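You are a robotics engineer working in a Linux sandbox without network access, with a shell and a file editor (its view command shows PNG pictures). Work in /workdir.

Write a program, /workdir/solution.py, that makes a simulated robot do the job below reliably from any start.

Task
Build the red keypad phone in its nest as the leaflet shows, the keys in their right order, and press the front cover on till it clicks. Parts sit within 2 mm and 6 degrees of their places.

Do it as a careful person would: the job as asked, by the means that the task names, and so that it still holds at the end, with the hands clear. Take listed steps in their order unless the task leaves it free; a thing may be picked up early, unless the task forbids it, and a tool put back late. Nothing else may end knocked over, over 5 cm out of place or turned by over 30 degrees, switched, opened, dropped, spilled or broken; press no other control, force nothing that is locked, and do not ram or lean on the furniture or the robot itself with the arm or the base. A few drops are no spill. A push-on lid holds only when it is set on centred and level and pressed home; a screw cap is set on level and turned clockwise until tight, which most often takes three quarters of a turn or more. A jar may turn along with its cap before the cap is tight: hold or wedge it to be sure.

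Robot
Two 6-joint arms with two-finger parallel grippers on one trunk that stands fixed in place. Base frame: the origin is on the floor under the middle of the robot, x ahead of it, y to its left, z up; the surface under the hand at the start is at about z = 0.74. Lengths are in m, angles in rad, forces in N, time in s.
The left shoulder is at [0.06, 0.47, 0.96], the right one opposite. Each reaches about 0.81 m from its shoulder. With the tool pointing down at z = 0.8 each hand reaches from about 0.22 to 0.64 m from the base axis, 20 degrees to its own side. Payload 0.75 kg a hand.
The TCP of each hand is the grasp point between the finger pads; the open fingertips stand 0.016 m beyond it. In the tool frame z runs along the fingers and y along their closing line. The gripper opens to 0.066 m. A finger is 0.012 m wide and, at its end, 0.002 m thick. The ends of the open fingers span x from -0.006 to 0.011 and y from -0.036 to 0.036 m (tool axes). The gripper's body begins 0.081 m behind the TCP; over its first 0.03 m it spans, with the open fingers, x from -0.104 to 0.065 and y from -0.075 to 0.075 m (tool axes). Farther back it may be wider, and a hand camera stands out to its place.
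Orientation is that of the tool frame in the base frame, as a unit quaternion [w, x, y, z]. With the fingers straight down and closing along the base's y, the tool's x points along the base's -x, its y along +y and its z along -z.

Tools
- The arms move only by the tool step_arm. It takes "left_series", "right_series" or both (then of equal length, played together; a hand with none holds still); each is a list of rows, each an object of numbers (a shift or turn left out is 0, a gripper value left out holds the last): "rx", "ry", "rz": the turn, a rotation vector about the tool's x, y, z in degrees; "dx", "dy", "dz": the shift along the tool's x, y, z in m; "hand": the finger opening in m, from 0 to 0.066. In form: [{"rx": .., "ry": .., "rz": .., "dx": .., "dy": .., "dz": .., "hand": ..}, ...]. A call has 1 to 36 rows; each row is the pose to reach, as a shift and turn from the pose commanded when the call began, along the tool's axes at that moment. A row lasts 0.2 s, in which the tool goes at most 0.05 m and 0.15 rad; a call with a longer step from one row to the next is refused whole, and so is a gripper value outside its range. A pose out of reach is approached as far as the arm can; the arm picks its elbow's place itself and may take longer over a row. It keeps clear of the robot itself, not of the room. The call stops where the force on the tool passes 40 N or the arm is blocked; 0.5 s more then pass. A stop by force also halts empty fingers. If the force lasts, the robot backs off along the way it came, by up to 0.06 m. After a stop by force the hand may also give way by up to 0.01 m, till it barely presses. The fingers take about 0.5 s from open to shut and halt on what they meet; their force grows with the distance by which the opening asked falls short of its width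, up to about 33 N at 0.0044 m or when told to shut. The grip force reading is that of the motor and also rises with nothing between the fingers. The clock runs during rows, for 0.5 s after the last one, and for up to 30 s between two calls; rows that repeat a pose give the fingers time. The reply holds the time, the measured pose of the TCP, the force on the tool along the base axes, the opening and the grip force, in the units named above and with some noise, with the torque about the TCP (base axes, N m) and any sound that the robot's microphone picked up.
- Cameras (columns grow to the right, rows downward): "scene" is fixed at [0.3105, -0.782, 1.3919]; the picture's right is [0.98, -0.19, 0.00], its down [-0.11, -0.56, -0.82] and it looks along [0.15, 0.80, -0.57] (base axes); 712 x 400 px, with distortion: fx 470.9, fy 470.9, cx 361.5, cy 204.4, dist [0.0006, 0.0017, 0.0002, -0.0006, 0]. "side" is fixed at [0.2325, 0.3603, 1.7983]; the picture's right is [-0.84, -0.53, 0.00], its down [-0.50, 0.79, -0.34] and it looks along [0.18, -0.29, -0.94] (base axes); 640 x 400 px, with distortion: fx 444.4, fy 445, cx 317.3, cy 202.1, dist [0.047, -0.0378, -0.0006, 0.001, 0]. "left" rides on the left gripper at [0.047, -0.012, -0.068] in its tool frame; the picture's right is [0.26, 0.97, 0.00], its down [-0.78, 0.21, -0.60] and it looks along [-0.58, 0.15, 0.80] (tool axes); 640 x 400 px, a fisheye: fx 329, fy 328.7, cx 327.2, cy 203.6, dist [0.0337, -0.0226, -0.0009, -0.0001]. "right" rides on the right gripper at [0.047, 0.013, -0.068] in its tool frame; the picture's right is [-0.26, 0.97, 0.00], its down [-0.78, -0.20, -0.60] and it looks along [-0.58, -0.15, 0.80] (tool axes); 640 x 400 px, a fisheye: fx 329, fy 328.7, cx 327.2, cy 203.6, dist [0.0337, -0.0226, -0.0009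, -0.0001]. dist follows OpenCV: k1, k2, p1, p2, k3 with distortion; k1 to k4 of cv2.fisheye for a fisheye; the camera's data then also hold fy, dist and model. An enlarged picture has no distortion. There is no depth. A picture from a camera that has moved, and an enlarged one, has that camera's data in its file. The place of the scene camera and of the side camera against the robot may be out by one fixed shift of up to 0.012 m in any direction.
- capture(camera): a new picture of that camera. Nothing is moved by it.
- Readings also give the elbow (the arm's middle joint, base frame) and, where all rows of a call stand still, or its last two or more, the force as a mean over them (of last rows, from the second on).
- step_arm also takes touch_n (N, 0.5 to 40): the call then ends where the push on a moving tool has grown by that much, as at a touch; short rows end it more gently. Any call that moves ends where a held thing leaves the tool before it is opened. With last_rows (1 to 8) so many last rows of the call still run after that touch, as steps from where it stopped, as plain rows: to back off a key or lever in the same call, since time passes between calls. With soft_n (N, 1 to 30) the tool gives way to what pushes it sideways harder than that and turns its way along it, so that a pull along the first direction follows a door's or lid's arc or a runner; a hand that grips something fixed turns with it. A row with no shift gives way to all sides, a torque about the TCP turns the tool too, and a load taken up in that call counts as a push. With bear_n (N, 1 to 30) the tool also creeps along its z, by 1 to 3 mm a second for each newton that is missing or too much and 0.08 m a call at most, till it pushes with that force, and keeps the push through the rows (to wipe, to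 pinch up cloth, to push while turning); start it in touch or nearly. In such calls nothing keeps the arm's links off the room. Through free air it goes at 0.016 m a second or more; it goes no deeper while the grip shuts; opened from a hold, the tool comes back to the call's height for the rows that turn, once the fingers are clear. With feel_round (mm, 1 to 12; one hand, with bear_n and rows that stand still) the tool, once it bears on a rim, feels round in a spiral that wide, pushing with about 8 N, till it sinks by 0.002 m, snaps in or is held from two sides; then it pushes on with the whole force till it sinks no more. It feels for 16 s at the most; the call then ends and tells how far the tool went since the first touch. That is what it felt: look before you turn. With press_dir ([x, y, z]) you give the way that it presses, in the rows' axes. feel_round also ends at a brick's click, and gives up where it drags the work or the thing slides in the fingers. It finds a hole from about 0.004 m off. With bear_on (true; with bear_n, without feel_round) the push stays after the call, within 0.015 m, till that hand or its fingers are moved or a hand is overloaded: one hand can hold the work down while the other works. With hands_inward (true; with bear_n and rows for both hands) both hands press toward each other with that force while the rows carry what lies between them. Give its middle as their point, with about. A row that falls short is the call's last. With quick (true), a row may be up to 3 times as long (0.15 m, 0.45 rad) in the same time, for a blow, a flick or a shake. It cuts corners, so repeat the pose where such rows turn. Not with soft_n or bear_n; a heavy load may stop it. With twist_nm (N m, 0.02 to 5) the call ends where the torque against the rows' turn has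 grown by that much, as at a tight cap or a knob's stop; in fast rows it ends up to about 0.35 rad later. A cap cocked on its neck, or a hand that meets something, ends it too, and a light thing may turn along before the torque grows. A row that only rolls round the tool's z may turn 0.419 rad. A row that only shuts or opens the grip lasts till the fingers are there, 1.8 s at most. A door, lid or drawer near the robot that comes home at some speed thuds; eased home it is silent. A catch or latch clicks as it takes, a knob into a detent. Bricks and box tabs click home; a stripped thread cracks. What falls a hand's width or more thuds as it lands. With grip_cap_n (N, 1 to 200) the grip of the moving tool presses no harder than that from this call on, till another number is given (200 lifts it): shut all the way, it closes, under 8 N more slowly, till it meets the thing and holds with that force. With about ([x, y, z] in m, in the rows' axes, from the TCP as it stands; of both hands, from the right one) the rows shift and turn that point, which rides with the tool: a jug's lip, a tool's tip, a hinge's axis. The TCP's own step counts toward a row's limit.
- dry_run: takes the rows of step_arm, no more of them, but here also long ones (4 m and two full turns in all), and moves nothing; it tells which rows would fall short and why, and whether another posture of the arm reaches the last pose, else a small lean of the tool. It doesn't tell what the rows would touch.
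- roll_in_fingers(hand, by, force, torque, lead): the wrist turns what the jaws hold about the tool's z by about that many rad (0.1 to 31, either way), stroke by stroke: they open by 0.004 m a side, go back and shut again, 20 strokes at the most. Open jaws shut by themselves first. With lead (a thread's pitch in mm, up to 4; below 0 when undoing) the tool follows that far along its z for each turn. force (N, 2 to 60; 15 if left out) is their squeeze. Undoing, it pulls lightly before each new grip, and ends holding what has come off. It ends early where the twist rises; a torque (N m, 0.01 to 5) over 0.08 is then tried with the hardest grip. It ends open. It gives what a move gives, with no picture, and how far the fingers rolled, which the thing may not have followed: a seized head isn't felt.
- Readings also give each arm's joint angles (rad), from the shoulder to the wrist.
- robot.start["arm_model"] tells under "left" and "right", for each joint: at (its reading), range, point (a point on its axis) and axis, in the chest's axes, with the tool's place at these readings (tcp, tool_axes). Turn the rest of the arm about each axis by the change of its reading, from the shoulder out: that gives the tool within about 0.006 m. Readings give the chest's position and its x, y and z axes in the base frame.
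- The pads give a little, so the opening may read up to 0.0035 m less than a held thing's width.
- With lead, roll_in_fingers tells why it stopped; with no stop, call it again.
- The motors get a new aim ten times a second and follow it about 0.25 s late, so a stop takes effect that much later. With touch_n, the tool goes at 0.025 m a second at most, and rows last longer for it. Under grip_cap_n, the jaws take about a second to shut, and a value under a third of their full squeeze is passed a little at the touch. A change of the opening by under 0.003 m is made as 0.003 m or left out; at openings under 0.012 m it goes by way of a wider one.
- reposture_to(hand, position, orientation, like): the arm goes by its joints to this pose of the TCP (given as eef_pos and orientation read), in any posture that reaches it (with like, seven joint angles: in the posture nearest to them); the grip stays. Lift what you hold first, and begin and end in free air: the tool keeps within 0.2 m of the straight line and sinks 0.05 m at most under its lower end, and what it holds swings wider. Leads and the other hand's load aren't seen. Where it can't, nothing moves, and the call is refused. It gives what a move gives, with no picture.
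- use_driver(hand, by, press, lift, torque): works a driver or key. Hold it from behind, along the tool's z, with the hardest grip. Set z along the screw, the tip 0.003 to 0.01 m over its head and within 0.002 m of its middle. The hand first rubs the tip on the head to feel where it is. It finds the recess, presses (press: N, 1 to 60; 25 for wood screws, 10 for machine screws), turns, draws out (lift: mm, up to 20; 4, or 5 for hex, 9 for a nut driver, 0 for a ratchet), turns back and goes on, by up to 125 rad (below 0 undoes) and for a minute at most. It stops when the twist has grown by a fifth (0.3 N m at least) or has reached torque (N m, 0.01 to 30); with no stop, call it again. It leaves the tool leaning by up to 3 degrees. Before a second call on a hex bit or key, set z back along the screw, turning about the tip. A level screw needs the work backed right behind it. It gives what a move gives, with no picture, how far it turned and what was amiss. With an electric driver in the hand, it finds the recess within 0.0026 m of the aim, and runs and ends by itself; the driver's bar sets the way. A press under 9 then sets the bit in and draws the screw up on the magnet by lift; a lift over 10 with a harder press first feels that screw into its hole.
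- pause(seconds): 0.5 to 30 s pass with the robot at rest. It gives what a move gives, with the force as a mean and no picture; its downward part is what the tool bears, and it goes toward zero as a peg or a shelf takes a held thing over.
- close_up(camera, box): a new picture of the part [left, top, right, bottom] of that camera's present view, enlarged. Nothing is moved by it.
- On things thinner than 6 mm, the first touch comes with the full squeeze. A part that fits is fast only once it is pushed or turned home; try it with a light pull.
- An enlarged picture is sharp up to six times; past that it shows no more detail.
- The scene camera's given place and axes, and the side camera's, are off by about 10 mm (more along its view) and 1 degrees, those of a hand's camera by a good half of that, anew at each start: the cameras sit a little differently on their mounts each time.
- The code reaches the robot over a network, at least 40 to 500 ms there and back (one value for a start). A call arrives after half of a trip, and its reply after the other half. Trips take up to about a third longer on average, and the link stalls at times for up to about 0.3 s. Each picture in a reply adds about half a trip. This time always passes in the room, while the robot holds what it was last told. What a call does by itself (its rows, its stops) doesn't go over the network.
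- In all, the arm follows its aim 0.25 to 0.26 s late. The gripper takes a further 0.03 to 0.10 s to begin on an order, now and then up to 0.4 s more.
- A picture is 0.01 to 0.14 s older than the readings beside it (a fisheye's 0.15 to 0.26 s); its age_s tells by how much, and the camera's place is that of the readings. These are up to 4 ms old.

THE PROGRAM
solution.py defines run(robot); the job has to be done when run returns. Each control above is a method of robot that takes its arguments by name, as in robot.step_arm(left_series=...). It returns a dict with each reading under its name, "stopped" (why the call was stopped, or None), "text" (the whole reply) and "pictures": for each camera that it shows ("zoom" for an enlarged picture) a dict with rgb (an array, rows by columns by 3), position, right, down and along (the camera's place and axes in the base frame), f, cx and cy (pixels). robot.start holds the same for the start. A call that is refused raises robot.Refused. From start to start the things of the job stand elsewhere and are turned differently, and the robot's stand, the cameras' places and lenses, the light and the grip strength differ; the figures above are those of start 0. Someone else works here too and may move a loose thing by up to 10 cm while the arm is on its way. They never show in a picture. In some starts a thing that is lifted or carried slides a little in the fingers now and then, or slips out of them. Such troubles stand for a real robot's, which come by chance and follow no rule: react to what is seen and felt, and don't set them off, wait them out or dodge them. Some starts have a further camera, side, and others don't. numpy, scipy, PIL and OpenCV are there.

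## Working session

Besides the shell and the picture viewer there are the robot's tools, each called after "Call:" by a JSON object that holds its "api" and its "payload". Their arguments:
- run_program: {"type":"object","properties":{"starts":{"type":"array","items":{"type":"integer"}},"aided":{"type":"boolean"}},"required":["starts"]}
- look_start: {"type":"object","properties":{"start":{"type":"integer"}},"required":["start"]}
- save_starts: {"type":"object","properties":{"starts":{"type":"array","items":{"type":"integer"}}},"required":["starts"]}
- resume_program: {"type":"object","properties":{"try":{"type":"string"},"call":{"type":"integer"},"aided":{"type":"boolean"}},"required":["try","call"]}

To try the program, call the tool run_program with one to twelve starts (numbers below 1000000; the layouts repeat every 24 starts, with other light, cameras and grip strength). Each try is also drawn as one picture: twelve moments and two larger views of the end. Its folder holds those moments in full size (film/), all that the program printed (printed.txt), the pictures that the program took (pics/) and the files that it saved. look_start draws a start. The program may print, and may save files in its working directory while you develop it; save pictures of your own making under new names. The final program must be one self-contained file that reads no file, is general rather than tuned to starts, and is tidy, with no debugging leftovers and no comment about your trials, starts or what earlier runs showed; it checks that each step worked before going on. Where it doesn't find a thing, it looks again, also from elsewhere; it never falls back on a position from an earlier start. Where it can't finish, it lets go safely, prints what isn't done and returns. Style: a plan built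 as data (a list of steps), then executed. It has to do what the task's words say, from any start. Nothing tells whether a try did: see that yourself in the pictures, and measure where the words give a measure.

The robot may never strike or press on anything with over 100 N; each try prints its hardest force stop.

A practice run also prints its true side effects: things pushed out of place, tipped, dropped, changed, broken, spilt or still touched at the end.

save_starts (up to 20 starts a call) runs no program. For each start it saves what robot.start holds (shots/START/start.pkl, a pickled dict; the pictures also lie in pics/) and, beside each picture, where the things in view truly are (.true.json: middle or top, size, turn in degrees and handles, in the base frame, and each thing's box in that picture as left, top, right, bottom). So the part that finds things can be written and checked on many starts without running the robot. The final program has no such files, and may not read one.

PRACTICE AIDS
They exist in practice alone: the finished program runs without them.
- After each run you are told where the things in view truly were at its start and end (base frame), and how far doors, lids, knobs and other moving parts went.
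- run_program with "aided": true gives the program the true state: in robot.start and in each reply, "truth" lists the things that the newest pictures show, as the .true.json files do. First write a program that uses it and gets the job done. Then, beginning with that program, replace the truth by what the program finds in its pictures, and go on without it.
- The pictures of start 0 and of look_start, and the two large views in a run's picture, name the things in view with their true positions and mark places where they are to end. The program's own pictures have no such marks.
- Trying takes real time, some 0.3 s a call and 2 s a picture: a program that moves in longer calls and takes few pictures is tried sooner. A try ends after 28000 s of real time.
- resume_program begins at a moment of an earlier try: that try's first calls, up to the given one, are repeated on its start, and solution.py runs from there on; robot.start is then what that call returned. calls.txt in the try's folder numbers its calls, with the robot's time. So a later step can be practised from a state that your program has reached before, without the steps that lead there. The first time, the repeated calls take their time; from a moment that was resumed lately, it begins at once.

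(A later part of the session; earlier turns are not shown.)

```bash
cd /workdir && cat src/1_geometry.py src/2_models.py
```

```text
"""Build the red keypad phone in its nest.

The hand cameras are calibrated against the fingers and the nest, the parts are found by
fitting their shapes to pictures, and each is carried to its seat and checked there.
Poses are 4 x 4 matrices in the base frame; lengths are in m unless they are marked mm.
"""
import functools
import itertools
from dataclasses import dataclass, field

import cv2
import numpy as np
from scipy.optimize import least_squares
from scipy.spatial.transform import Rotation

cv2.setNumThreads(1)

MM = 0.001
DEG = np.pi / 180
UP = np.array([0.0, 0.0, 1.0])


class Trouble(Exception):
    """Something did not go as it should."""


class Stopped(Trouble):
    """The robot ended a move early."""


class Lost(Trouble):
    """A part is not where it was expected."""


# ---------------------------------------------------------------- poses

def turn(vector):
    """The rotation matrix of a rotation vector."""
    return cv2.Rodrigues(np.array(vector, float))[0]


def turn_vector(matrix):
    return cv2.Rodrigues(np.ascontiguousarray(matrix))[0].ravel()


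def about_x(angle):
    c, s = np.cos(angle), np.sin(angle)
    return np.array([[1.0, 0, 0], [0, c, -s], [0, s, c]])


def about_y(angle):
    c, s = np.cos(angle), np.sin(angle)
    return np.array([[c, 0, s], [0, 1.0, 0], [-s, 0, c]])


def about_z(angle):
    c, s = np.cos(angle), np.sin(angle)
    return np.array([[c, -s, 0], [s, c, 0], [0, 0, 1.0]])


def pose(rotation=None, position=(0, 0, 0)):
    result = np.eye(4)
    result[:3, 3] = position
    if rotation is not None:
        result[:3, :3] = rotation
    return result


def inverse(frame):
    return pose(frame[:3, :3].T, -frame[:3, :3].T @ frame[:3, 3])


def carry(frame, points):
    """Points given in a frame, in the frame that it stands in."""
    return np.asarray(points) @ frame[:3, :3].T + frame[:3, 3]


def shifted(frame, shift):
    return pose(frame[:3, :3], frame[:3, 3] + shift)


def turned_about(point, rotation):
    return pose(rotation, point - rotation @ point)


def twist(numbers):
    """The pose of six numbers: a shift and a rotation vector."""
    return pose(turn(numbers[3:]), numbers[:3])


def difference(first, second):
    """The six numbers that lead from one pose to another, in the axes of the first."""
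    step = inverse(first) @ second
    return np.concatenate([step[:3, 3], turn_vector(step[:3, :3])])


def tilt_of(frame):
    return np.arccos(np.clip(frame[2, 2], -1, 1))


def yaw_of(frame):
    return np.arctan2(frame[1, 0], frame[0, 0])


def unit(vector):
    return np.asarray(vector, float) / np.linalg.norm(vector)


def from_quaternion(quaternion):
    w, axis = quaternion[0], np.array(quaternion[1:], float)
    size = np.linalg.norm(axis)
    return turn(axis / max(size, 1e-12) * 2 * np.arctan2(size, w))


def to_quaternion(matrix):
    vector = turn_vector(matrix)
    angle = np.linalg.norm(vector)
    return [float(np.cos(angle / 2))] + (vector / max(angle, 1e-12) * np.sin(angle / 2)).tolist()


# ---------------------------------------------------------------- kinematics

SHOULDER = {"left": np.array([0.06, 0.47, 0.96]), "right": np.array([0.06, -0.47, 0.96])}
UPPER_ARM = np.array([0.06, 0.0, 0.3])
FOREARM = 0.3
HAND = 0.2
JOINT_MIN = np.array([-3.0, -1.8, 0.45, -2.6, 0.25, -2.95])
JOINT_MAX = np.array([3.0, 1.235, 3.0, 2.6, 2.0, 2.95])
FINGERS_DOWN = np.diag([-1.0, 1.0, -1.0])
TIP = np.array([0.0041, 0.0, 0.0148])


def chain(side, joints):
    """The tool's pose, with the axes of the six joints and a point on each."""
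    waist = about_z(joints[0])
    upper = waist @ about_y(joints[1])
    fore = upper @ about_y(joints[2])
    rolled = fore @ about_z(joints[3])
    hand = rolled @ about_y(joints[4]) @ about_z(joints[5])
    shoulder = SHOULDER[side]
    elbow = shoulder + upper @ UPPER_ARM
    wrist = elbow + fore[:, 2] * FOREARM
    axes = np.array([UP, upper[:, 1], fore[:, 1], fore[:, 2], rolled[:, 1], hand[:, 2]])
    points = np.array([shoulder, shoulder, elbow, wrist, wrist, wrist])
    return pose(hand, wrist + hand[:, 2] * HAND), axes, points


def tool_at(side, joints):
    return chain(side, joints)[0]


def joints_at(side, tool):
    """The joints for a tool pose; the arm is stretched where the pose is too far."""
    wrist = tool[:3, 3] - HAND * tool[:3, 2] - SHOULDER[side]
    upper, crank = np.linalg.norm(UPPER_ARM), np.arctan2(UPPER_ARM[0], UPPER_ARM[2])
    bend = np.arccos(np.clip((wrist @ wrist - upper ** 2 - FOREARM ** 2) / (2 * upper * FOREARM), -1, 1))
    waist = np.arctan2(wrist[1], wrist[0])
    slope = np.arctan2(np.hypot(wrist[0], wrist[1]), wrist[2])
    lift = slope - np.arctan2(FOREARM * np.sin(bend), upper + FOREARM * np.cos(bend)) - crank
    rest = (about_z(waist) @ about_y(lift + bend + crank)).T @ tool[:3, :3]
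    return np.array([waist, lift, bend + crank, np.arctan2(rest[1, 2], rest[0, 2]),
                     np.arccos(np.clip(rest[2, 2], -1, 1)), np.arctan2(rest[2, 1], -rest[2, 0])])


def in_range(joints, slack=0.0):
    return bool((joints > JOINT_MIN + slack).all() and (joints < JOINT_MAX - slack).all())


def jacobian(side, joints, point):
    """How a point on the tool moves, and the tool turns, with each joint."""
    _, axes, points = chain(side, joints)
    return np.hstack([np.cross(axes, point - points), axes]).T


def tool_pose(position, yaw=0.0, lean=0.0):
    """Fingers down, turned about the vertical and leaning about their closing line."""
    return pose(about_z(yaw) @ FINGERS_DOWN @ about_y(lean), position)



# ---------------------------------------------------------------- shapes (given in mm)

COLOURS = {"mat": (66, 150, 153), "white": (228, 226, 212), "dark": (52, 52, 54), "red": (185, 48, 52),
           "green": (52, 130, 72), "blue": (62, 105, 200), "yellow": (232, 180, 60),
           "grey": (170, 170, 165), "navy": (35, 48, 66)}
CORNERS = ((1, 1), (-1, 1), (-1, -1), (1, -1))
WALL_SHADE = 0.62


def rect(width, length, x=0.0, y=0.0, radius=0.0):
    arc = np.linspace(0, 1, 5) if radius else [0]
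    return np.array([(x + a * (width / 2 - radius) + radius * np.cos((k + t) * np.pi / 2),
                      y + b * (length / 2 - radius) + radius * np.sin((k + t) * np.pi / 2))
                     for k, (a, b) in enumerate(CORNERS) for t in arc])


def span(x0, x1, y0, y1):
    return rect(abs(x1 - x0), abs(y1 - y0), (x0 + x1) / 2, (y0 + y1) / 2)


def disc(diameter, x=0.0, y=0.0, count=16):
    angles = np.arange(count) * 2 * np.pi / count
    return np.column_stack([x + diameter / 2 * np.cos(angles), y + diameter / 2 * np.sin(angles)])


def oval(x, y, half_width, half_height):
    ring = disc(2, count=14) * (half_width, half_height) + (x, y)
    return np.vstack([ring, ring[:1]]).ravel()


def stroke(numbers, width):
    """The outline of a pen stroke through x, y, x, y, ..."""
    line = np.reshape(numbers, (-1, 2))
    along = np.gradient(line, axis=0)
    across = along[:, ::-1] * (1, -1) / np.linalg.norm(along, axis=1, keepdims=True) * width / 2
    return np.vstack([line + across, (line - across)[::-1]])


@dataclass
class Slab:
    """An outline drawn up from one height to another, tapering if it has another outline on top."""
    colour: str
    bottom: float
    top: float
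    outline: np.ndarray
    holes: tuple = ()
    top_outline: np.ndarray = None
    shade: float = 1.0
    trust: float = 1.0

    def rings(self, height):
        outline = self.outline
        if self.top_outline is not None:
            outline = outline + (self.top_outline - outline) * (height - self.bottom) / (self.top - self.bottom)
        loops = [outline] + [hole[::-1] for hole in self.holes]
        return [np.column_stack([loop, np.full(len(loop), height)]) * MM for loop in loops]


def print_on(colour, height, outline, **options):
    return Slab(colour, height, height, np.array(outline, float), **options)


def guides(colour, bottom, top, x, y, width, length, arm, chamfer, shade=1.0):
    """The four chamfered corners of a pocket."""
    slabs, thick = [], 1.6
    for a, b in CORNERS:
        def block(x0, x1, y0, y1):
            return span(x + a * (width / 2 + x0), x + a * (width / 2 + x1),
                        y + b * (length / 2 + y0), y + b * (length / 2 + y1))
        slabs += [Slab(colour, bottom, top, block(0, thick, -arm, thick), (), block(chamfer, thick, -arm, thick), shade),
                  Slab(colour, bottom, top, block(-arm, 0, 0, thick), (), block(-arm, 0, chamfer, thick), shade)]
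    return slabs


class Shape:
    """A stack of slabs, as faces to paint and edges to look for. Its origin is the middle of its foot."""

    def __init__(self, size, slabs, lettered=False):
        self.size, self.slabs, self.lettered = np.array(size) * MM, slabs, lettered
        self.middle = UP * self.size[2] / 2
        self.radius = np.linalg.norm(self.size) / 2
        self.corners = np.array(list(itertools.product((-0.5, 0.5), (-0.5, 0.5), (0, 1)))) * self.size
        self.colours = np.array([np.array(COLOURS[slab.colour]) * slab.shade * shade
                                 for slab in slabs for shade in (1, WALL_SHADE)], np.float32)
        levels = sorted({height for slab in slabs for height in (slab.bottom, slab.top)})
        self.caps = [(slab.rings(slab.bottom), slab.rings(slab.top)) for slab in slabs]
        pieces, whole = [], []
        for index, slab in enumerate(slabs):
            cuts = [height for height in levels if slab.bottom <= height <= slab.top]
            pieces += [(index, quad) for low, high in zip(cuts, cuts[1:]) for quad in self.quads(slab, low, high)]
            whole += [(index, quad) for quad in self.quads(slab, slab.bottom, slab.top)]
        self.piece_slab, self.pieces = map(np.array, zip(*pieces))
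        self.wall_slab, self.walls = map(np.array, zip(*whole))
        lengths = [len(ring) for rings, _ in self.caps for ring in rings]
        self.previous_wall = np.concatenate([np.roll(np.arange(end - length, end), 1)
                                             for end, length in zip(np.cumsum(lengths), lengths)])
        self.wall_trust = np.array([slab.trust for slab in slabs])[self.wall_slab]

    @staticmethod
    def quads(slab, low, high):
        return [quad for below, above in zip(slab.rings(low), slab.rings(high))
                for quad in np.stack([below, np.roll(below, -1, 0), np.roll(above, -1, 0), above], axis=1)]


NEST_TOP, SHELL_FLOOR, SHELL_RIM, BOARD_SEAT, BOARD_TOP = 8.3, 1.3, 5.7, 7.1, 1.2
PINS = ((18, 54), (-18, 54), (21, -56), (-21, -56))


def nest_shape():
    top, tall = NEST_TOP, NEST_TOP + 5
    slabs = [Slab("white", 0, top, rect(100, 170.2, radius=1.5)),
             print_on("yellow", top, [(-9.9, 70.5), (9.9, 70.5), (0, 83.1)]),
             Slab("white", top, tall, span(-28.1, 28.1, -62.5, -68.4), (), span(-28.1, 28.1, -64.9, -68.4))]
    for a, b in CORNERS:
        slabs += [Slab("grey", top, top + 2.2, disc(8, a * 42.3, b * 76.4)),
                  print_on("dark", top + 2.2, disc(2.7, a * 42.3, b * 76.4, 12)),
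                  Slab("white", top, tall, span(a * 28.1, a * 34.3, b * 46.7, b * 68.4), (),
                       span(a * 30.6, a * 34.3, b * 46.7, b * 68.4))]
    slabs += [Slab("white", top, tall, span(a * 12.2, a * 28.1, 62.5, 68.4), (), span(a * 12.2, a * 28.1, 64.9, 68.4))
              for a in (1, -1)]
    return Shape((100, 170, top), slabs)


def shell_shape():
    floor, inside = SHELL_FLOOR, rect(52.8, 120.8, radius=4.4)
    slabs = [Slab("red", 0, floor, inside, shade=0.8, trust=0),
             Slab("red", 0, SHELL_RIM, rect(56, 124, radius=6), (inside,)),
             Slab("red", 2, SHELL_RIM, span(-7, 7, 62, 65.4))]
    for a in (-1, 0, 1):
        slabs += [Slab("yellow", floor, 4.6, rect(2, 2, a * 6, 8.8)),
                  print_on("red", floor, rect(14.8, 1, -10.5, 34 + a * 3.5), shade=0.4)]
    for x, y in PINS:
        slabs += [Slab("red", floor, BOARD_SEAT, disc(5.1, x, y), shade=0.9),
                  Slab("red", BOARD_SEAT, 9.9, disc(2.4, x, y, 10), trust=0.5),
                  Slab("red", 9.9, 12, disc(2.4, x, y, 10), (), disc(0.6, x, y, 10), trust=0)]
    for pocket in ((0, -18, 34.7, 50.7, 6), (-10.5, 34, 20.7, 14.7, 4), (14.5, 34, 10.7, 10.7, 4)):
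        slabs += guides("red", floor, 4, *pocket, chamfer=1, shade=0.9)
    return Shape((56, 124, SHELL_RIM), slabs)


def cover_shape():
    outline, window = rect(56, 124, radius=6), span(-20.2, 20.2, 15.1, 43)
    return Shape((56, 124, 8), [
        Slab("red", 0, 5.6, outline, (rect(52.8, 120.8, radius=4.4),)),
        Slab("red", 5.6, 8, outline, (span(-21.8, 21.8, -52.1, 3.8), window)),
        print_on("dark", 8, span(-24.2, 24.2, 6.6, 46.5), holes=(window,)),
        *(print_on("dark", 8, rect(11.3, 0.9, 0, 52.3 + a * 1.8)) for a in (-1, 0, 1))])


def battery_shape():
    return Shape((34, 50, 5.5), [
        Slab("dark", 0, 5.5, rect(34, 50, radius=1.6)),
        print_on("white", 5.5, span(-16.4, 16.4, -24.45, 18)),
        print_on("blue", 5.5, span(-16.4, 16.4, -10.1, -2.6)),
        print_on("grey", 5.5, span(-10.3, 10.5, -20.5, -13.6), shade=0.8, trust=0),
        *(print_on("yellow", 5.5, rect(4.2, 4.6, a * 6.1, 21.8)) for a in (-1, 0, 1))])


def board_shape():
    top = BOARD_TOP
    return Shape((50, 118, top), [
        Slab("green", 0, top, rect(50, 118, radius=3.8), tuple(disc(2.9, x, y, 10) for x, y in PINS)),
        print_on("white", top, span(-23.3, 23.3, -51.8, 4.1)),
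        print_on("yellow", top, span(-8, 8, 9, 12.5)),
        *(print_on("grey", top, disc(5.5, a * 14, -2 - b * 11)) for a in (-1, 0, 1) for b in range(5)),
        *guides("white", top, 3.2, 0, 27, 42.7, 34.7, 6, 0.7),
        *guides("white", top, 3.2, 0, 52.4, 14.7, 6.7, 2.5, 0.7)])


def display_shape():
    return Shape((42, 34, 3.5), [
        Slab("white", 0, 3.5, rect(42, 34, radius=0.6)),
        print_on("navy", 3.5, span(-19.45, 19.45, -10.9, 15.5)),
        print_on("yellow", 3.5, span(-8.45, 8.45, -16.55, -12.4))])


def frame_shape():
    return Shape((49, 63.6, 2.4), [
        Slab("dark", 0, 2.4, span(-24.5, 24.5, -31.8, -24), (disc(3.2, 21, -29, 12), disc(3.2, -21, -29, 12)), shade=1.3),
        *(Slab("dark", 0, 2.4, span(a * 20.9, a * 24.5, -24, 31.8), (), span(a * 21.9, a * 24.5, -24, 31.8), 1.2)
          for a in (1, -1)),
        *(Slab("dark", 0, 2.4, rect(41.8, 1.05, 0, -13.6 + 11 * k)) for k in range(4)),
        Slab("dark", 0, 2.4, span(-20.9, 20.9, 29.8, 31.8))])


SIX = (1.3, 1.5, 0.85, 2.2, 0.1, 2.4, -0.95, 1.9, -1.45, 0.5, -1.45, -0.9, -1, -2.1, 0, -2.48,
       1, -2.1, 1.4, -1, 1.05, -0.1, 0.1, 0.28, -1, -0.2)
HANDSET = (1.55, [(-3.7, -1.65, -2.65, 0.75), (-2.9, 0.88, 2.9, 0.88), (2.65, 0.75, 3.7, -1.65)])
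GLYPHS = {  # the pen's width and its strokes
    "1": (1.0, [(0.1, 2.8, 0.1, -2.5), (-1.85, -2.45, 2, -2.45), (-1.85, 1.45, -0.1, 2.45)]),
    "2": (1.0, [(-1.45, 1.15, -1.05, 2.05, 0, 2.35, 1, 2.05, 1.3, 1.2, 0.85, 0.25, -0.9, -1.25, -1.55, -2.3),
                (-2.05, -2.42, 1.92, -2.42)]),
    "3": (1.0, [(-1.45, 1.25, -1, 2.1, 0, 2.35, 1, 2.05, 1.25, 1.2, 0.8, 0.3, -0.65, 0),
                (0, 0, 1.05, -0.45, 1.42, -1.3, 1.05, -2.15, 0, -2.47, -1.05, -2.15, -1.5, -1.3)]),
    "4": (0.95, [(0.87, 2.8, 0.87, -2.85), (-2.25, -1.28, 2.15, -1.28), (-1.8, -1.1, 0.6, 2.6)]),
    "5": (1.0, [(1.7, 2.38, -1.35, 2.38), (-1.2, 2.8, -1.4, -0.35),
                (-1.1, -0.1, 0.2, 0.42, 1.15, 0, 1.48, -1, 1.05, -2.05, 0, -2.43, -1, -2.15, -1.5, -1.45)]),
    "6": (1.0, [SIX]),
    "7": (1.05, [(-2, 2.3, 1.88, 2.3), (1.45, 2.1, 0.3, 0.3, -0.4, -1.4, -0.6, -2.85)]),
    "8": (1.0, [oval(0, 1.28, 1.3, 1.12), oval(0, -1.2, 1.47, 1.25)]),
    "9": (1.0, [-np.array(SIX) - 0.04]),
    "0": (1.0, [oval(-0.07, 0, 1.45, 2.45)]),
    "*": (0.7, [(-0.07, -0.75, -0.07 + 1.55 * np.sin(k * 72 * DEG), -0.75 + 1.55 * np.cos(k * 72 * DEG))
                for k in range(5)]),
    "#": (0.58, [(-1.55, -2.85, -0.35, 2.75), (0.35, -2.85, 1.55, 2.75),
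                 (-1.95, 0.88, 2.15, 0.88), (-2.15, -1.08, 1.98, -1.08)]),
    "call": HANDSET,
    "OK": (0.8, [oval(-2.05, 0, 1.65, 1.73), (0.93, 2, 0.93, -2.08), (1.2, -0.5, 3.7, 2), (2.1, 0.1, 3.8, -2.08)]),
    "end": HANDSET}
KEY_GROUNDS = {"call": "green", "OK": "dark", "end": "red"}


def row_shape(keys):
    top = 6.2
    slabs = [Slab("white", 0, 3, rect(41, 9, radius=1.2))]
    for x, key in zip((-14, 0, 14), keys):
        slabs.append(Slab("white", 3, top, rect(13, 9, x, 0, 1.5)))
        if key in KEY_GROUNDS:
            slabs.append(print_on(KEY_GROUNDS[key], top, rect(11.6, 7.55, x, 0, 0.8), shade=1.25))
        width, strokes = GLYPHS[key]
        slabs += [print_on("white" if key in KEY_GROUNDS else "dark", top, stroke(line, width) + (x, 0), trust=0.7)
                  for line in strokes]
    return Shape((41, 9, top), slabs, lettered=keys[0] not in KEY_GROUNDS)


def capped_shape(size, colour, outline, cap_colour, cap):
    return Shape(size, [Slab(colour, 0, size[2], outline), print_on(cap_colour, size[2], cap)])


def finger_section(back, side, opening, margin=0.0):
    """A finger's cross-section, so many mm behind its tip, in the tool's x and y."""
    inner, middle = opening / MM / 2 - 0.2, TIP[0] / MM
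    return span(middle - 5 - 0.368 * back - margin, middle + 5 + 0.199 * back + margin,
                side * (inner + 0.103 * back - margin), side * (inner + 1.45 + 0.448 * back + margin))


def fingers_shape(opening, near, far, margin=0.0):
    """Both fingers in the tool's frame, between two distances behind their tips."""
    tip = TIP[2] / MM
    return Shape((30, 60, 30), [
        Slab("dark", tip - far, tip - near + margin, finger_section(far, side, opening, margin), (),
             finger_section(near, side, opening, margin), 0.8) for side in (1, -1)])


NEST = nest_shape()
SHAPES = {
    "back shell": shell_shape(),
    "motor": capped_shape((10, 10, 5), "grey", disc(10, count=24), "blue", disc(8, count=24)),
    "speaker": capped_shape((20, 14, 5), "dark", rect(20, 14, radius=3), "white", rect(15.1, 9, radius=3)),
    "battery": battery_shape(),
    "board": board_shape(),
    "earpiece": capped_shape((14, 6, 3.5), "dark", rect(14, 6, radius=1), "yellow", rect(13.1, 5.1, radius=0.6)),
    "display": display_shape(),
    "key frame": frame_shape(),
    "call row": row_shape(("call", "OK", "end")),
    "row 123": row_shape("123"),
    "row 456": row_shape("456"),
    "row 789": row_shape("789"),
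    "row *0#": row_shape("*0#"),
    "front cover": cover_shape()}
```

```bash
cd /workdir && cat src/3_vision.py
```

```text
# ---------------------------------------------------------------- fitting shapes to pictures

OVERSAMPLE = 2
NEAREST = 0.004
HIDDEN = 1
PROFILE = 5
REACH = 4
PROFILE_WEIGHTS = np.exp(-0.5 * (np.arange(-PROFILE, PROFILE + 1) / 2.2) ** 2).astype(np.float32)


class Picture:
    """A pinhole picture, the pose of its camera and the shapes that hide a part of it."""

    def __init__(self, rgb, focal, centre, camera, hiding=()):
        self.rgb, self.focal, self.centre, self.camera, self.hiding = rgb, focal, centre, camera, hiding
        self.size = np.array(rgb.shape[1::-1])
        self.hues = None

    def project(self, seen):
        """The pixels of points given in the camera's frame."""
        return seen[..., :2] / np.maximum(seen[..., 2:], NEAREST) * self.focal + self.centre

    def pixels(self, points):
        return self.project(carry(inverse(self.camera), points))

    def shows(self, pixels, margin=0):
        return ((pixels >= margin) & (pixels <= self.size - 1 - margin)).all(axis=-1)

    def scale_at(self, point):
        """Pixels per metre at a point."""
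        return self.focal / max(carry(inverse(self.camera), point)[2], NEAREST)

    def cut_out(self, points, reduction):
        """The part of the picture about these points, made smaller."""
        pixels, margin = self.pixels(points), 20 * reduction
        low = np.clip(pixels.min(axis=0) - margin, 0, self.size - 2 * reduction).astype(int)
        high = np.clip(pixels.max(axis=0) + margin, low + 2 * reduction, self.size).astype(int)
        size = (high - low) // reduction
        high = low + size * reduction
        rgb = cv2.resize(self.rgb[low[1]:high[1], low[0]:high[0]], tuple(size), interpolation=cv2.INTER_AREA)
        return Picture(cv2.GaussianBlur(rgb.astype(np.float32), (0, 0), 0.6), self.focal / reduction,
                       (self.centre - low + 0.5) / reduction - 0.5, self.camera, self.hiding)


def facing(quads, eye):
    normals = np.cross(quads[:, 1] - quads[:, 0], quads[:, 3] - quads[:, 0])
    return ((eye - quads[:, 0]) * normals).sum(axis=1) > 0


def in_front(loop):
    """What is left of a loop of points before the camera."""
    if loop[:, 2].min() >= NEAREST:
        return loop
    kept = []
    for a, b in zip(loop, np.roll(loop, -1, 0)):
        if a[2] >= NEAREST:
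            kept.append(a)
        if (a[2] >= NEAREST) != (b[2] >= NEAREST):
            kept.append(a + (b - a) * (NEAREST - a[2]) / (b[2] - a[2]))
    return np.reshape(kept, (-1, 3))


def paint(canvas, picture, shape, place, first, plain=False):
    """Paint the numbers of a shape's faces from far to near, layer by layer."""
    seen = inverse(picture.camera) @ place
    eye = inverse(seen)[:3, 3]

    def grid(points):
        return np.round(np.clip((picture.project(points) + 0.5) * OVERSAMPLE - 0.5, -3e4, 3e4) * 16).astype(np.int32)

    faces = []
    for index, (slab, (under, over)) in enumerate(zip(shape.slabs, shape.caps)):
        if eye[2] > slab.top * MM:
            faces.append((slab.top * MM - eye[2], index, 2 * index, over))
        elif eye[2] < slab.bottom * MM < slab.top * MM:
            faces.append((eye[2] - slab.bottom * MM, -index, 2 * index, under))
    front = facing(shape.pieces, eye)
    pieces = shape.pieces[front]
    away, quads = pieces.mean(axis=1) - eye, carry(seen, pieces)
    faces += [(-abs(step[2]), -np.hypot(step[0], step[1]), 2 * index + 1, grid(in_front(quad)) if near else drawn)
              for step, index, quad, drawn, near in zip(away.round(7), shape.piece_slab[front].tolist(), quads,
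                                                        grid(quads), quads[..., 2].min(axis=1) < NEAREST)]
    for _, _, face, outline in sorted(faces, key=lambda face: face[:2]):
        loops = [outline] if face % 2 else [grid(in_front(carry(seen, loop))) for loop in outline]
        if len(loops[0]):
            cv2.fillPoly(canvas, [loop for loop in loops if len(loop)], first if plain else first + face, cv2.LINE_8, 4)


def render(picture, scene):
    """The face numbers that (shape, pose) pairs give, their colours, and the last shape's first number."""
    canvas = np.zeros(picture.size[::-1] * OVERSAMPLE, np.uint16)
    colours, first = [np.array([COLOURS["mat"], COLOURS["dark"]], np.float32)], 0
    for shape, place in scene:
        first = sum(map(len, colours))
        paint(canvas, picture, shape, place, first)
        colours.append(shape.colours)
    for shape, place in picture.hiding:
        paint(canvas, picture, shape, place, HIDDEN, plain=True)
    return canvas, np.vstack(colours), first


def face_at(canvas, pixels):
    index = np.round((pixels + 0.5) * OVERSAMPLE - 0.5).astype(int)
    return canvas[np.clip(index[..., 1], 0, canvas.shape[0] - 1),
                  np.clip(index[..., 0], 0, canvas.shape[1] - 1)].astype(int)


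def edge_points(picture, shape, place, canvas, first):
    """Points along the visible edges: in the shape, in the picture, their normals and their trust."""
    seen = inverse(picture.camera) @ place
    eye, walls = inverse(seen)[:3, 3], shape.walls
    tall = walls[:, 3, 2] > walls[:, 0, 2]
    front = facing(walls, eye)
    starts = np.vstack([walls[:, 3], walls[:, 0], walls[:, 0]])
    ends = np.vstack([walls[:, 2], walls[:, 1], walls[:, 3]])
    trust = np.tile(shape.wall_trust, 3) * np.concatenate([
        front | (eye[2] > walls[:, 3, 2]), tall & (front | (eye[2] < walls[:, 0, 2])),
        tall & (front != front[shape.previous_wall])])
    seen_starts, seen_ends = carry(seen, starts), carry(seen, ends)
    lines = picture.project(seen_ends) - picture.project(seen_starts)
    lengths = np.linalg.norm(lines, axis=1)
    usable = np.minimum(lengths, 1500) * (trust > 0) * (np.minimum(seen_starts[:, 2], seen_ends[:, 2]) > 0.01)
    run = np.cumsum(usable)
    spacing = np.clip(run[-1] / 600, 2.5, 7)
    marks = np.arange(spacing / 2, run[-1], spacing)
    edge = np.searchsorted(run, marks)
    points = ends[edge] + (starts[edge] - ends[edge]) * ((run[edge] - marks) / usable[edge])[:, None]
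    pixels = picture.project(carry(seen, points))
    normals = lines[edge, ::-1] * (1, -1) / lengths[edge, None]
    faces = face_at(canvas, pixels[:, None] + normals[:, None] * np.array([-1, 1, -3.5, 3.5])[:, None])
    own = (faces[:, :2] - first) // 2 == np.tile(shape.wall_slab, 3)[edge, None]
    keep = (faces[:, 0] != faces[:, 1]) & own.any(axis=1) & (faces != HIDDEN).all(axis=1) & picture.shows(pixels, 4)
    return points[keep], pixels[keep], normals[keep], trust[edge][keep] * spacing / 6


@dataclass
class Edges:
    """Points of a shape, each with the line in the picture on which it was found."""
    points: np.ndarray
    normals: np.ndarray
    offsets: np.ndarray
    weights: np.ndarray
    sought: float

    def misses(self, picture, place):
        """How many pixels each point is off its line, and how that changes with a twist of the shape."""
        seen = inverse(picture.camera) @ place
        points = carry(seen, self.points)
        inward = -(self.normals * points[:, :2]).sum(axis=1) / points[:, 2]
        slopes = np.column_stack([self.normals, inward]) * (picture.focal / points[:, 2:]) @ seen[:3, :3]
        return ((self.normals * picture.project(points)).sum(axis=1) - self.offsets,
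                np.hstack([slopes, np.cross(self.points, slopes)]))


def find_edges(picture, shape, place, behind):
    """Search across each edge for the change of colour that the rendering has there."""
    canvas, colours, first = render(picture, [*behind, (shape, place)])
    points, pixels, normals, trust = edge_points(picture, shape, place, canvas, first)
    if len(points) < 8:
        return None

    def across(steps):
        return pixels[:, None] + normals[:, None] * steps[:, None]

    wanted = colours[face_at(canvas, across(np.arange(-4 * (PROFILE + 3), 4 * (PROFILE + 3) + 1) / 4))]
    wanted = cv2.GaussianBlur(wanted, (0, 1), sigmaX=3.6, sigmaY=0.01)[:, ::4]
    wanted = (wanted[:, 2:] - wanted[:, :-2])[:, 2:-2]
    line, along = across(np.arange(-PROFILE - REACH - 1, PROFILE + REACH + 2)), normals[:, None, ::-1] * (-1, 1)
    found = sum(cv2.remap(picture.rgb, (line + step * along).astype(np.float32), None, cv2.INTER_LINEAR,
                          borderMode=cv2.BORDER_REPLICATE) for step in (-1.3, 0, 1.3)) / 3
    found = np.lib.stride_tricks.sliding_window_view(found[:, 2:] - found[:, :-2], 2 * PROFILE + 1, axis=1)
    strength = np.einsum("nkc,nkc,k->n", wanted, wanted, PROFILE_WEIGHTS)[:, None] + 1e-6
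    likeness = np.einsum("ndck,nkc->nd", found, wanted * PROFILE_WEIGHTS[:, None]) / np.sqrt(
        strength * (np.einsum("ndck,ndck,k->nd", found, found, PROFILE_WEIGHTS) + 60 + 0.02 * strength))
    steps = np.arange(-REACH, REACH + 1)
    best = np.argmax((likeness - 0.12 * (steps / REACH) ** 2)[:, 1:-1], axis=1) + 1
    before, peak, after = (likeness[np.arange(len(best)), best + k] for k in (-1, 0, 1))
    shift = steps[best] + np.clip(0.5 * (before - after) / np.minimum(before - 2 * peak + after, -1e-6), -1, 1)
    sought = trust * np.clip(np.sqrt(strength[:, 0]) / 60, 0, 1)
    sure = np.clip((peak - 0.45) / 0.35, 0, 1) * (peak >= np.maximum(before, after) - 0.03)
    return Edges(points, normals, (normals * pixels).sum(axis=1) + shift, sought * sure, sought.sum())


def spread(shift, angle):
    """The covariance of a pose with so much doubt in its position and its turn."""
    return np.diag(np.concatenate([np.broadcast_to(shift, 3), np.broadcast_to(angle, 3)]) ** 2)


@dataclass
class Estimate:
    """A pose, its covariance in its own axes, and the share of the edges that bore it out."""
    pose: np.ndarray
    covariance: np.ndarray
    score: float = 0.0

    def moved(self, frame):
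        return Estimate(frame @ self.pose, self.covariance, self.score)

    def loosened(self, shift, angle):
        return Estimate(self.pose, self.covariance + spread(shift, angle), self.score)


CAMERA_DOUBT = spread(0.25 * MM, 0.15 * DEG)


def reductions_for(picture, shape, guess, finest):
    """From the coarsest picture that the guess needs down to the finest."""
    scale = picture.scale_at(carry(guess.pose, shape.middle))
    doubt = np.sqrt(np.diag(guess.covariance))
    blur = (doubt[:3].max() + doubt[3:].max() * shape.radius * 0.5) * scale
    coarsest = min(blur / 1.5, np.sort(shape.size)[1] * scale / 7)
    levels = [level for level in (16, 11, 8, 5, 3, 2, 1) if finest < level <= coarsest]
    return levels + [finest, finest]


def fit(picture, shape, guess, behind=(), camera_doubt=CAMERA_DOUBT, finest=1, start=None):
    """What is known of a shape's pose once this picture is added to the guess."""
    start = start or guess
    place = start.pose
    pull = np.linalg.inv(guess.covariance + camera_doubt)
    for reduction in reductions_for(picture, shape, start, finest):
        part = picture.cut_out(carry(place, shape.walls.reshape(-1, 3)), reduction)
        edges = find_edges(part, shape, place, behind)
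        if edges is None and reduction == finest:
            return Estimate(guess.pose, guess.covariance)
        if edges is None:
            continue
        for tolerance in (2.0, 2.0, 1.2, 1.0, 0.8):
            misses, slopes = edges.misses(part, place)
            weights = edges.weights / (1 + (misses / tolerance) ** 2) ** 2
            information = slopes.T @ (slopes * weights[:, None])
            gradient = slopes.T @ (weights * misses)
            last = place
            place = place @ twist(-np.linalg.solve(information + pull, gradient + pull @ difference(guess.pose, place)))
    score = (edges.weights * np.exp(-0.5 * misses ** 2)).sum() / max(edges.sought, 8.0)
    ray = unit(carry(inverse(place), picture.camera[:3, 3]))
    depth_doubt = picture.focal / picture.scale_at(place[:3, 3]) * 0.08 * MM / shape.radius
    doubt = camera_doubt + np.pad(np.outer(ray, ray) * depth_doubt ** 2, (0, 3))
    damping = np.linalg.inv(np.eye(6) + information @ doubt)
    prior = np.linalg.inv(guess.covariance)
    covariance = np.linalg.inv(damping @ information + prior)
    step = -covariance @ (damping @ gradient + prior @ difference(guess.pose, last))
    return Estimate(last @ twist(step), covariance, score)


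# ---------------------------------------------------------------- searching pictures for shapes

HUES = {"mat": (-0.46, -0.245), "white": (-0.01, 0.02), "red": (0.52, 0.26), "green": (-0.42, 0.06),
        "blue": (-0.21, -0.47), "yellow": (0.12, 0.42), "dark": (-0.07, -0.06)}
MAT, WHITE, DARK = (list(HUES).index(name) for name in ("mat", "white", "dark"))
INK = len(HUES)
FACES = {"top": np.eye(3), "near side": about_x(-np.pi / 2), "far side": about_x(np.pi / 2), "foot": about_x(np.pi)}
CHANCE = np.random.default_rng(1)


def hue_of(rgb):
    """The number of the nearest hue, for colours as they are in neutral light."""
    rgb = np.asarray(rgb, np.float32)
    light = rgb.max(axis=-1)
    red = (rgb[..., 0] - rgb[..., 1]) / (light + 30)
    yellow = ((rgb[..., 0] + rgb[..., 1]) / 2 - rgb[..., 2]) / (light + 30)
    hue = np.argmin([(red - a) ** 2 + (yellow - b) ** 2 for a, b in HUES.values()], axis=0)
    return np.where((hue == WHITE) | (hue == DARK), np.where(light > 112, WHITE, DARK),
                    np.where(light < 45, DARK, hue)).astype(np.uint8)


HUE_TABLE = hue_of(np.moveaxis(np.mgrid[2:256:4, 2:256:4, 2:256:4], 0, -1))


def hues_in(picture):
    """The hue of each pixel, with the light judged by the colour of the mat."""
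    if picture.hues is None:
        red, green, blue = sample = picture.rgb[::4, ::4].reshape(-1, 3).T.astype(float)
        mat = (green > 1.5 * red) & (blue > 1.5 * red) & (np.abs(green - blue) < 0.2 * green) & (green > 60)
        gain = np.array(COLOURS["mat"]) / np.median(sample[:, mat], axis=1) if mat.mean() > 0.02 else np.ones(3)
        rgb = cv2.GaussianBlur(picture.rgb, (3, 3), 0.6) * gain.astype(np.float32)
        picture.hues = HUE_TABLE[tuple(np.moveaxis(np.minimum(rgb, 255).astype(np.uint8) // 4, -1, 0))]
    return picture.hues


def hidden_in(picture):
    return render(picture, [])[0][::OVERSAMPLE, ::OVERSAMPLE] == HIDDEN


def with_ink(hues, rgb, scale):
    """The hues, with a spot of ink for each small dark mark that white encloses."""
    light, hues = np.uint8(rgb[..., 0]), hues.copy()
    brightest = cv2.dilate(light, np.ones((int(4 * MM * scale) | 1,) * 2, np.uint8))
    stats = cv2.connectedComponentsWithStats(np.uint8((light < 0.7 * brightest) | (brightest < 100)), connectivity=4)[2]
    for left, top, width, height, _ in stats[1:]:
        if 1.7 * MM < max(width, height) / scale < 7.5 * MM:
            cv2.circle(hues, (int(left + width // 2), int(top + height // 2)), int(3.2 * MM * scale), INK, -1)
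    return hues


def hue_shares(hues, reduction):
    """How much of each hue there is about each pixel of a smaller picture."""
    return np.array([cv2.GaussianBlur(cv2.resize((hues == hue).astype(np.float32), None, fx=1 / reduction,
                                                 fy=1 / reduction, interpolation=cv2.INTER_AREA), (0, 0), 1.1)
                     for hue in range(INK + 1)])


@functools.cache
def probes_of(shape, face):
    """Points on a face of the shape and round it, in groups by the hue to expect, with that hue's share."""
    extent = np.abs(FACES[face] @ shape.size)
    grain = float(np.clip(shape.radius / 14, 0.55 * MM, 3 * MM))
    count = 4 * (int(extent[:2].max() / grain) + 12)
    to_face = pose(FACES[face], -FACES[face] @ shape.middle - UP * extent[2] / 2)
    view = Picture(np.zeros((count, count, 3)), 4 / grain, np.full(2, (count - 1) / 2), pose(about_x(np.pi), UP))
    canvas, colours, _ = render(view, [(shape, to_face)])
    hues = hue_of(colours)[canvas]
    shares = hue_shares(with_ink(hues, colours[canvas], 4 * OVERSAMPLE / grain) if shape.lettered else hues, 4 * OVERSAMPLE)
    x, y = (np.mgrid[:count // 4, :count // 4][::-1] - (count / 4 - 1) / 2) * grain * np.array([1, -1])[:, None, None]
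    outside = np.maximum(np.abs(x) - extent[0] / 2, np.abs(y) - extent[1] / 2) / grain
    groups = []
    for hue, share in enumerate(shares):
        chosen = (outside > 1.5) & (outside < 3) if hue == MAT else share > max(0.6 * share.max(), 0.12)
        points = np.column_stack([x[chosen], y[chosen], np.zeros(chosen.sum())])
        if len(points):
            order = [0]
            while len(order) < min(len(points), 20):
                order.append(np.linalg.norm(points[:, None] - points[order], axis=2).min(axis=1).argmax())
            groups.append((hue, points[order], share[chosen][order], share[outside < 0].sum()))
    return to_face, grain, groups


def search(picture, shape, face, height, allowed=None, count=3):
    """The likeliest poses of a shape that lies on a surface at about this height, with this face up."""
    to_face, grain, groups = probes_of(shape, face)
    level, eye = height - carry(to_face, shape.corners)[:, 2].min(), picture.camera[:3, 3]
    aim = picture.camera[:3, :3] @ np.append((picture.size / 2 - picture.centre) / picture.focal, 1)
    middle = eye + aim * (level - eye[2]) / min(aim[2], -0.3)
    reduction = max(picture.scale_at(middle) * grain, 1.0)
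    hues = with_ink(hues_in(picture), picture.rgb, picture.scale_at(middle)) if shape.lettered else hues_in(picture)
    shares = hue_shares(hues, reduction)
    shares[MAT] = 0.4 + 0.6 * shares[MAT]
    unseen = cv2.resize(hidden_in(picture).astype(np.float32), shares.shape[:0:-1], interpolation=cv2.INTER_AREA)
    shares = np.pad(shares * (1 - unseen), ((0, 0), (1, 1), (1, 1)))
    unseen = np.pad(unseen, 1, constant_values=1)
    to_camera = inverse(picture.camera)

    def cells(seen):
        index = np.clip((picture.project(seen) + 0.5) / reduction + 1, 0, np.array(unseen.shape[::-1]) - 1)
        return index[..., 1].astype(np.int32) * unseen.shape[1] + index[..., 0].astype(np.int32)

    def scores(rotations, positions, probes):
        rotations = (to_camera[:3, :3] @ rotations).astype(np.float32).transpose(0, 2, 1)
        positions = carry(to_camera, positions).astype(np.float32)[:, None]
        total = 1.0
        for hue, points, wanted, _ in groups:
            index = cells(points[:probes].astype(np.float32) @ rotations + positions)
            met = np.minimum(shares[hue].take(index) / wanted[:probes], 1) + 0.45 * unseen.take(index)
            total = total * (0.03 + np.minimum(met, 1).mean(axis=1))
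        return total ** (1 / len(groups))

    reach = 1.6 * (eye[2] - level)
    grid = np.mgrid[-reach:reach:1.5 * grain, -reach:reach:1.5 * grain].reshape(2, -1).T
    spots = np.column_stack([grid + middle[:2], np.full(len(grid), level)])
    spots = spots[picture.shows(picture.pixels(spots)) & (np.linalg.norm(grid, axis=1) <= reach)]
    spots = spots[allowed(spots)] if allowed else spots
    window = (int(2 * shape.radius / grain) | 1,) * 2
    for hue, _, _, amount in groups[1:]:
        around = cv2.boxFilter(shares[hue] + 0.2 * unseen * min(amount / window[0] ** 2, 1), -1, window, normalize=False)
        spots = spots[around.take(cells(carry(to_camera, spots))) > 0.25 * amount]
    if not len(spots):
        return []
    turns = np.array([about_z(yaw) for yaw in np.arange(0, 360, 12) * DEG])
    table = np.array([scores(rotation[None], spots, 7) for rotation in turns])
    best = np.argsort(-table, axis=None)[:150 * count]
    best = best[table.take(best) > 0.45]
    rotations, positions = turns[best // len(spots)], spots[best % len(spots)]
    found = []
    while len(found) < 2 * count and len(positions):
        rotation, position = rotations[0], positions[0]
        apart = np.linalg.norm(positions - position, axis=1) > 4 * grain
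        apart |= np.abs(rotations[:, :, 0] @ rotation[:, 0]) < 0.85
        rotations, positions = rotations[apart], positions[apart]
        found.append(polish(scores, rotation, position, grain, eye))
    found.sort(key=lambda candidate: -candidate[0])
    doubt = spread(np.array([grain, grain, 6 * MM]), np.array([15, 15, 7]) * DEG)
    doubt = np.kron(np.eye(2), FACES[face].T) @ doubt @ np.kron(np.eye(2), FACES[face])
    return [Estimate(place @ to_face, doubt, score) for score, place in found[:count]]


def polish(scores, rotation, position, grain, eye):
    """Improve a rough pose by trying others about it, tilted ones too."""
    change = np.zeros(6)
    steps = np.array([grain, grain, 0.02, 14 * DEG, 14 * DEG, 6 * DEG])
    for _ in range(4):
        tries = change + CHANCE.normal(size=(160, 6)) * steps
        tries[:, 2] = np.clip(tries[:, 2], -0.03, 0.1)
        rotations = Rotation.from_rotvec(tries[:, 3:]).as_matrix() @ rotation
        positions = position + tries[:, :3] * (1, 1, 0) + (eye - position) * tries[:, 2:3]
        results = scores(rotations, positions, None) * (1 - 0.15 * (tries[:, 3:5] ** 2).sum(axis=1))
        order = np.argsort(-results)
        change, steps = tries[order[:12]].mean(axis=0), 0.5 * steps + 0.4 * tries[order[:12]].std(axis=0)
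    return float(results[order[0]]), pose(turn(change[3:]) @ rotation, position + change[:3] * (1, 1, 0)
                                          + (eye - position) * change[2])


def turned_round(estimate, shape):
    """The same estimate with the shape's ends exchanged, about its axis that is nearest to upright."""
    half_turn = np.diag(np.where(np.arange(3) == np.abs(estimate.pose[2, :3]).argmax(), 1.0, -1.0))
    return Estimate(estimate.pose @ turned_about(shape.middle, half_turn), estimate.covariance)


def likeness(picture, shape, place):
    """How well the colours within a shape's outline go with its rendering, from -1 to 1."""
    reduction = max(int(picture.scale_at(place[:3, 3]) * shape.radius / 90), 1)
    part = picture.cut_out(carry(place, shape.corners), reduction)
    canvas, colours, first = render(part, [(shape, place)])
    drawn = cv2.GaussianBlur(cv2.resize(colours[canvas], tuple(part.size), interpolation=cv2.INTER_AREA), (0, 0), 0.9)
    within = cv2.erode(np.uint8(canvas >= first), np.ones((5, 5), np.uint8))[::OVERSAMPLE, ::OVERSAMPLE] > 0
    if within.sum() < 12:
        return 0.0
    drawn, shown = drawn[within] - drawn[within].mean(axis=0), part.rgb[within] - part.rgb[within].mean(axis=0)
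    return float((drawn * shown).sum() / np.sqrt((drawn ** 2 + 4).sum() * (shown ** 2 + 4).sum()))


def standing_out(picture, shape, place):
    """How far the hues within a shape's outline are its own, and those round it are others."""
    canvas, colours, first = render(picture, [(shape, place)])
    canvas, hues = canvas[::OVERSAMPLE, ::OVERSAMPLE], hues_in(picture)
    own = canvas >= first
    distance = cv2.distanceTransform(np.uint8(~own), cv2.DIST_L2, 3) / picture.scale_at(place[:3, 3])
    around = (distance > 0.7 * MM) & (distance < 2.5 * MM) & (canvas != HIDDEN)
    if not own.any() or not around.any():
        return 0.0
    expected = hue_of(colours)[canvas[own]]
    return float((hues[own] == expected).mean() * (hues[around] != np.bincount(expected).argmax()).mean())


def recognise(picture, shapes, guess, behind=()):
    """Which of these shapes of one size lies near the guess, and which way round: its key and its estimate."""
    first = next(iter(shapes.values()))
    rough = int(np.clip(picture.scale_at(guess.pose[:3, 3]) * first.radius / 70, 1, 3))
    best = max((fit(picture, first, way, behind, finest=rough) for way in (guess, turned_round(guess, first))),
               key=lambda estimate: estimate.score)
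    for _ in range(2):
        key, way = max(itertools.product(shapes, (best, turned_round(best, first))),
                       key=lambda choice: likeness(picture, shapes[choice[0]], choice[1].pose))
        best = fit(picture, shapes[key], Estimate(way.pose, guess.covariance), behind,
                   start=way.loosened(0.7 * MM, 2 * DEG))
        if best.score < 0.25:
            break
    return key, best
```

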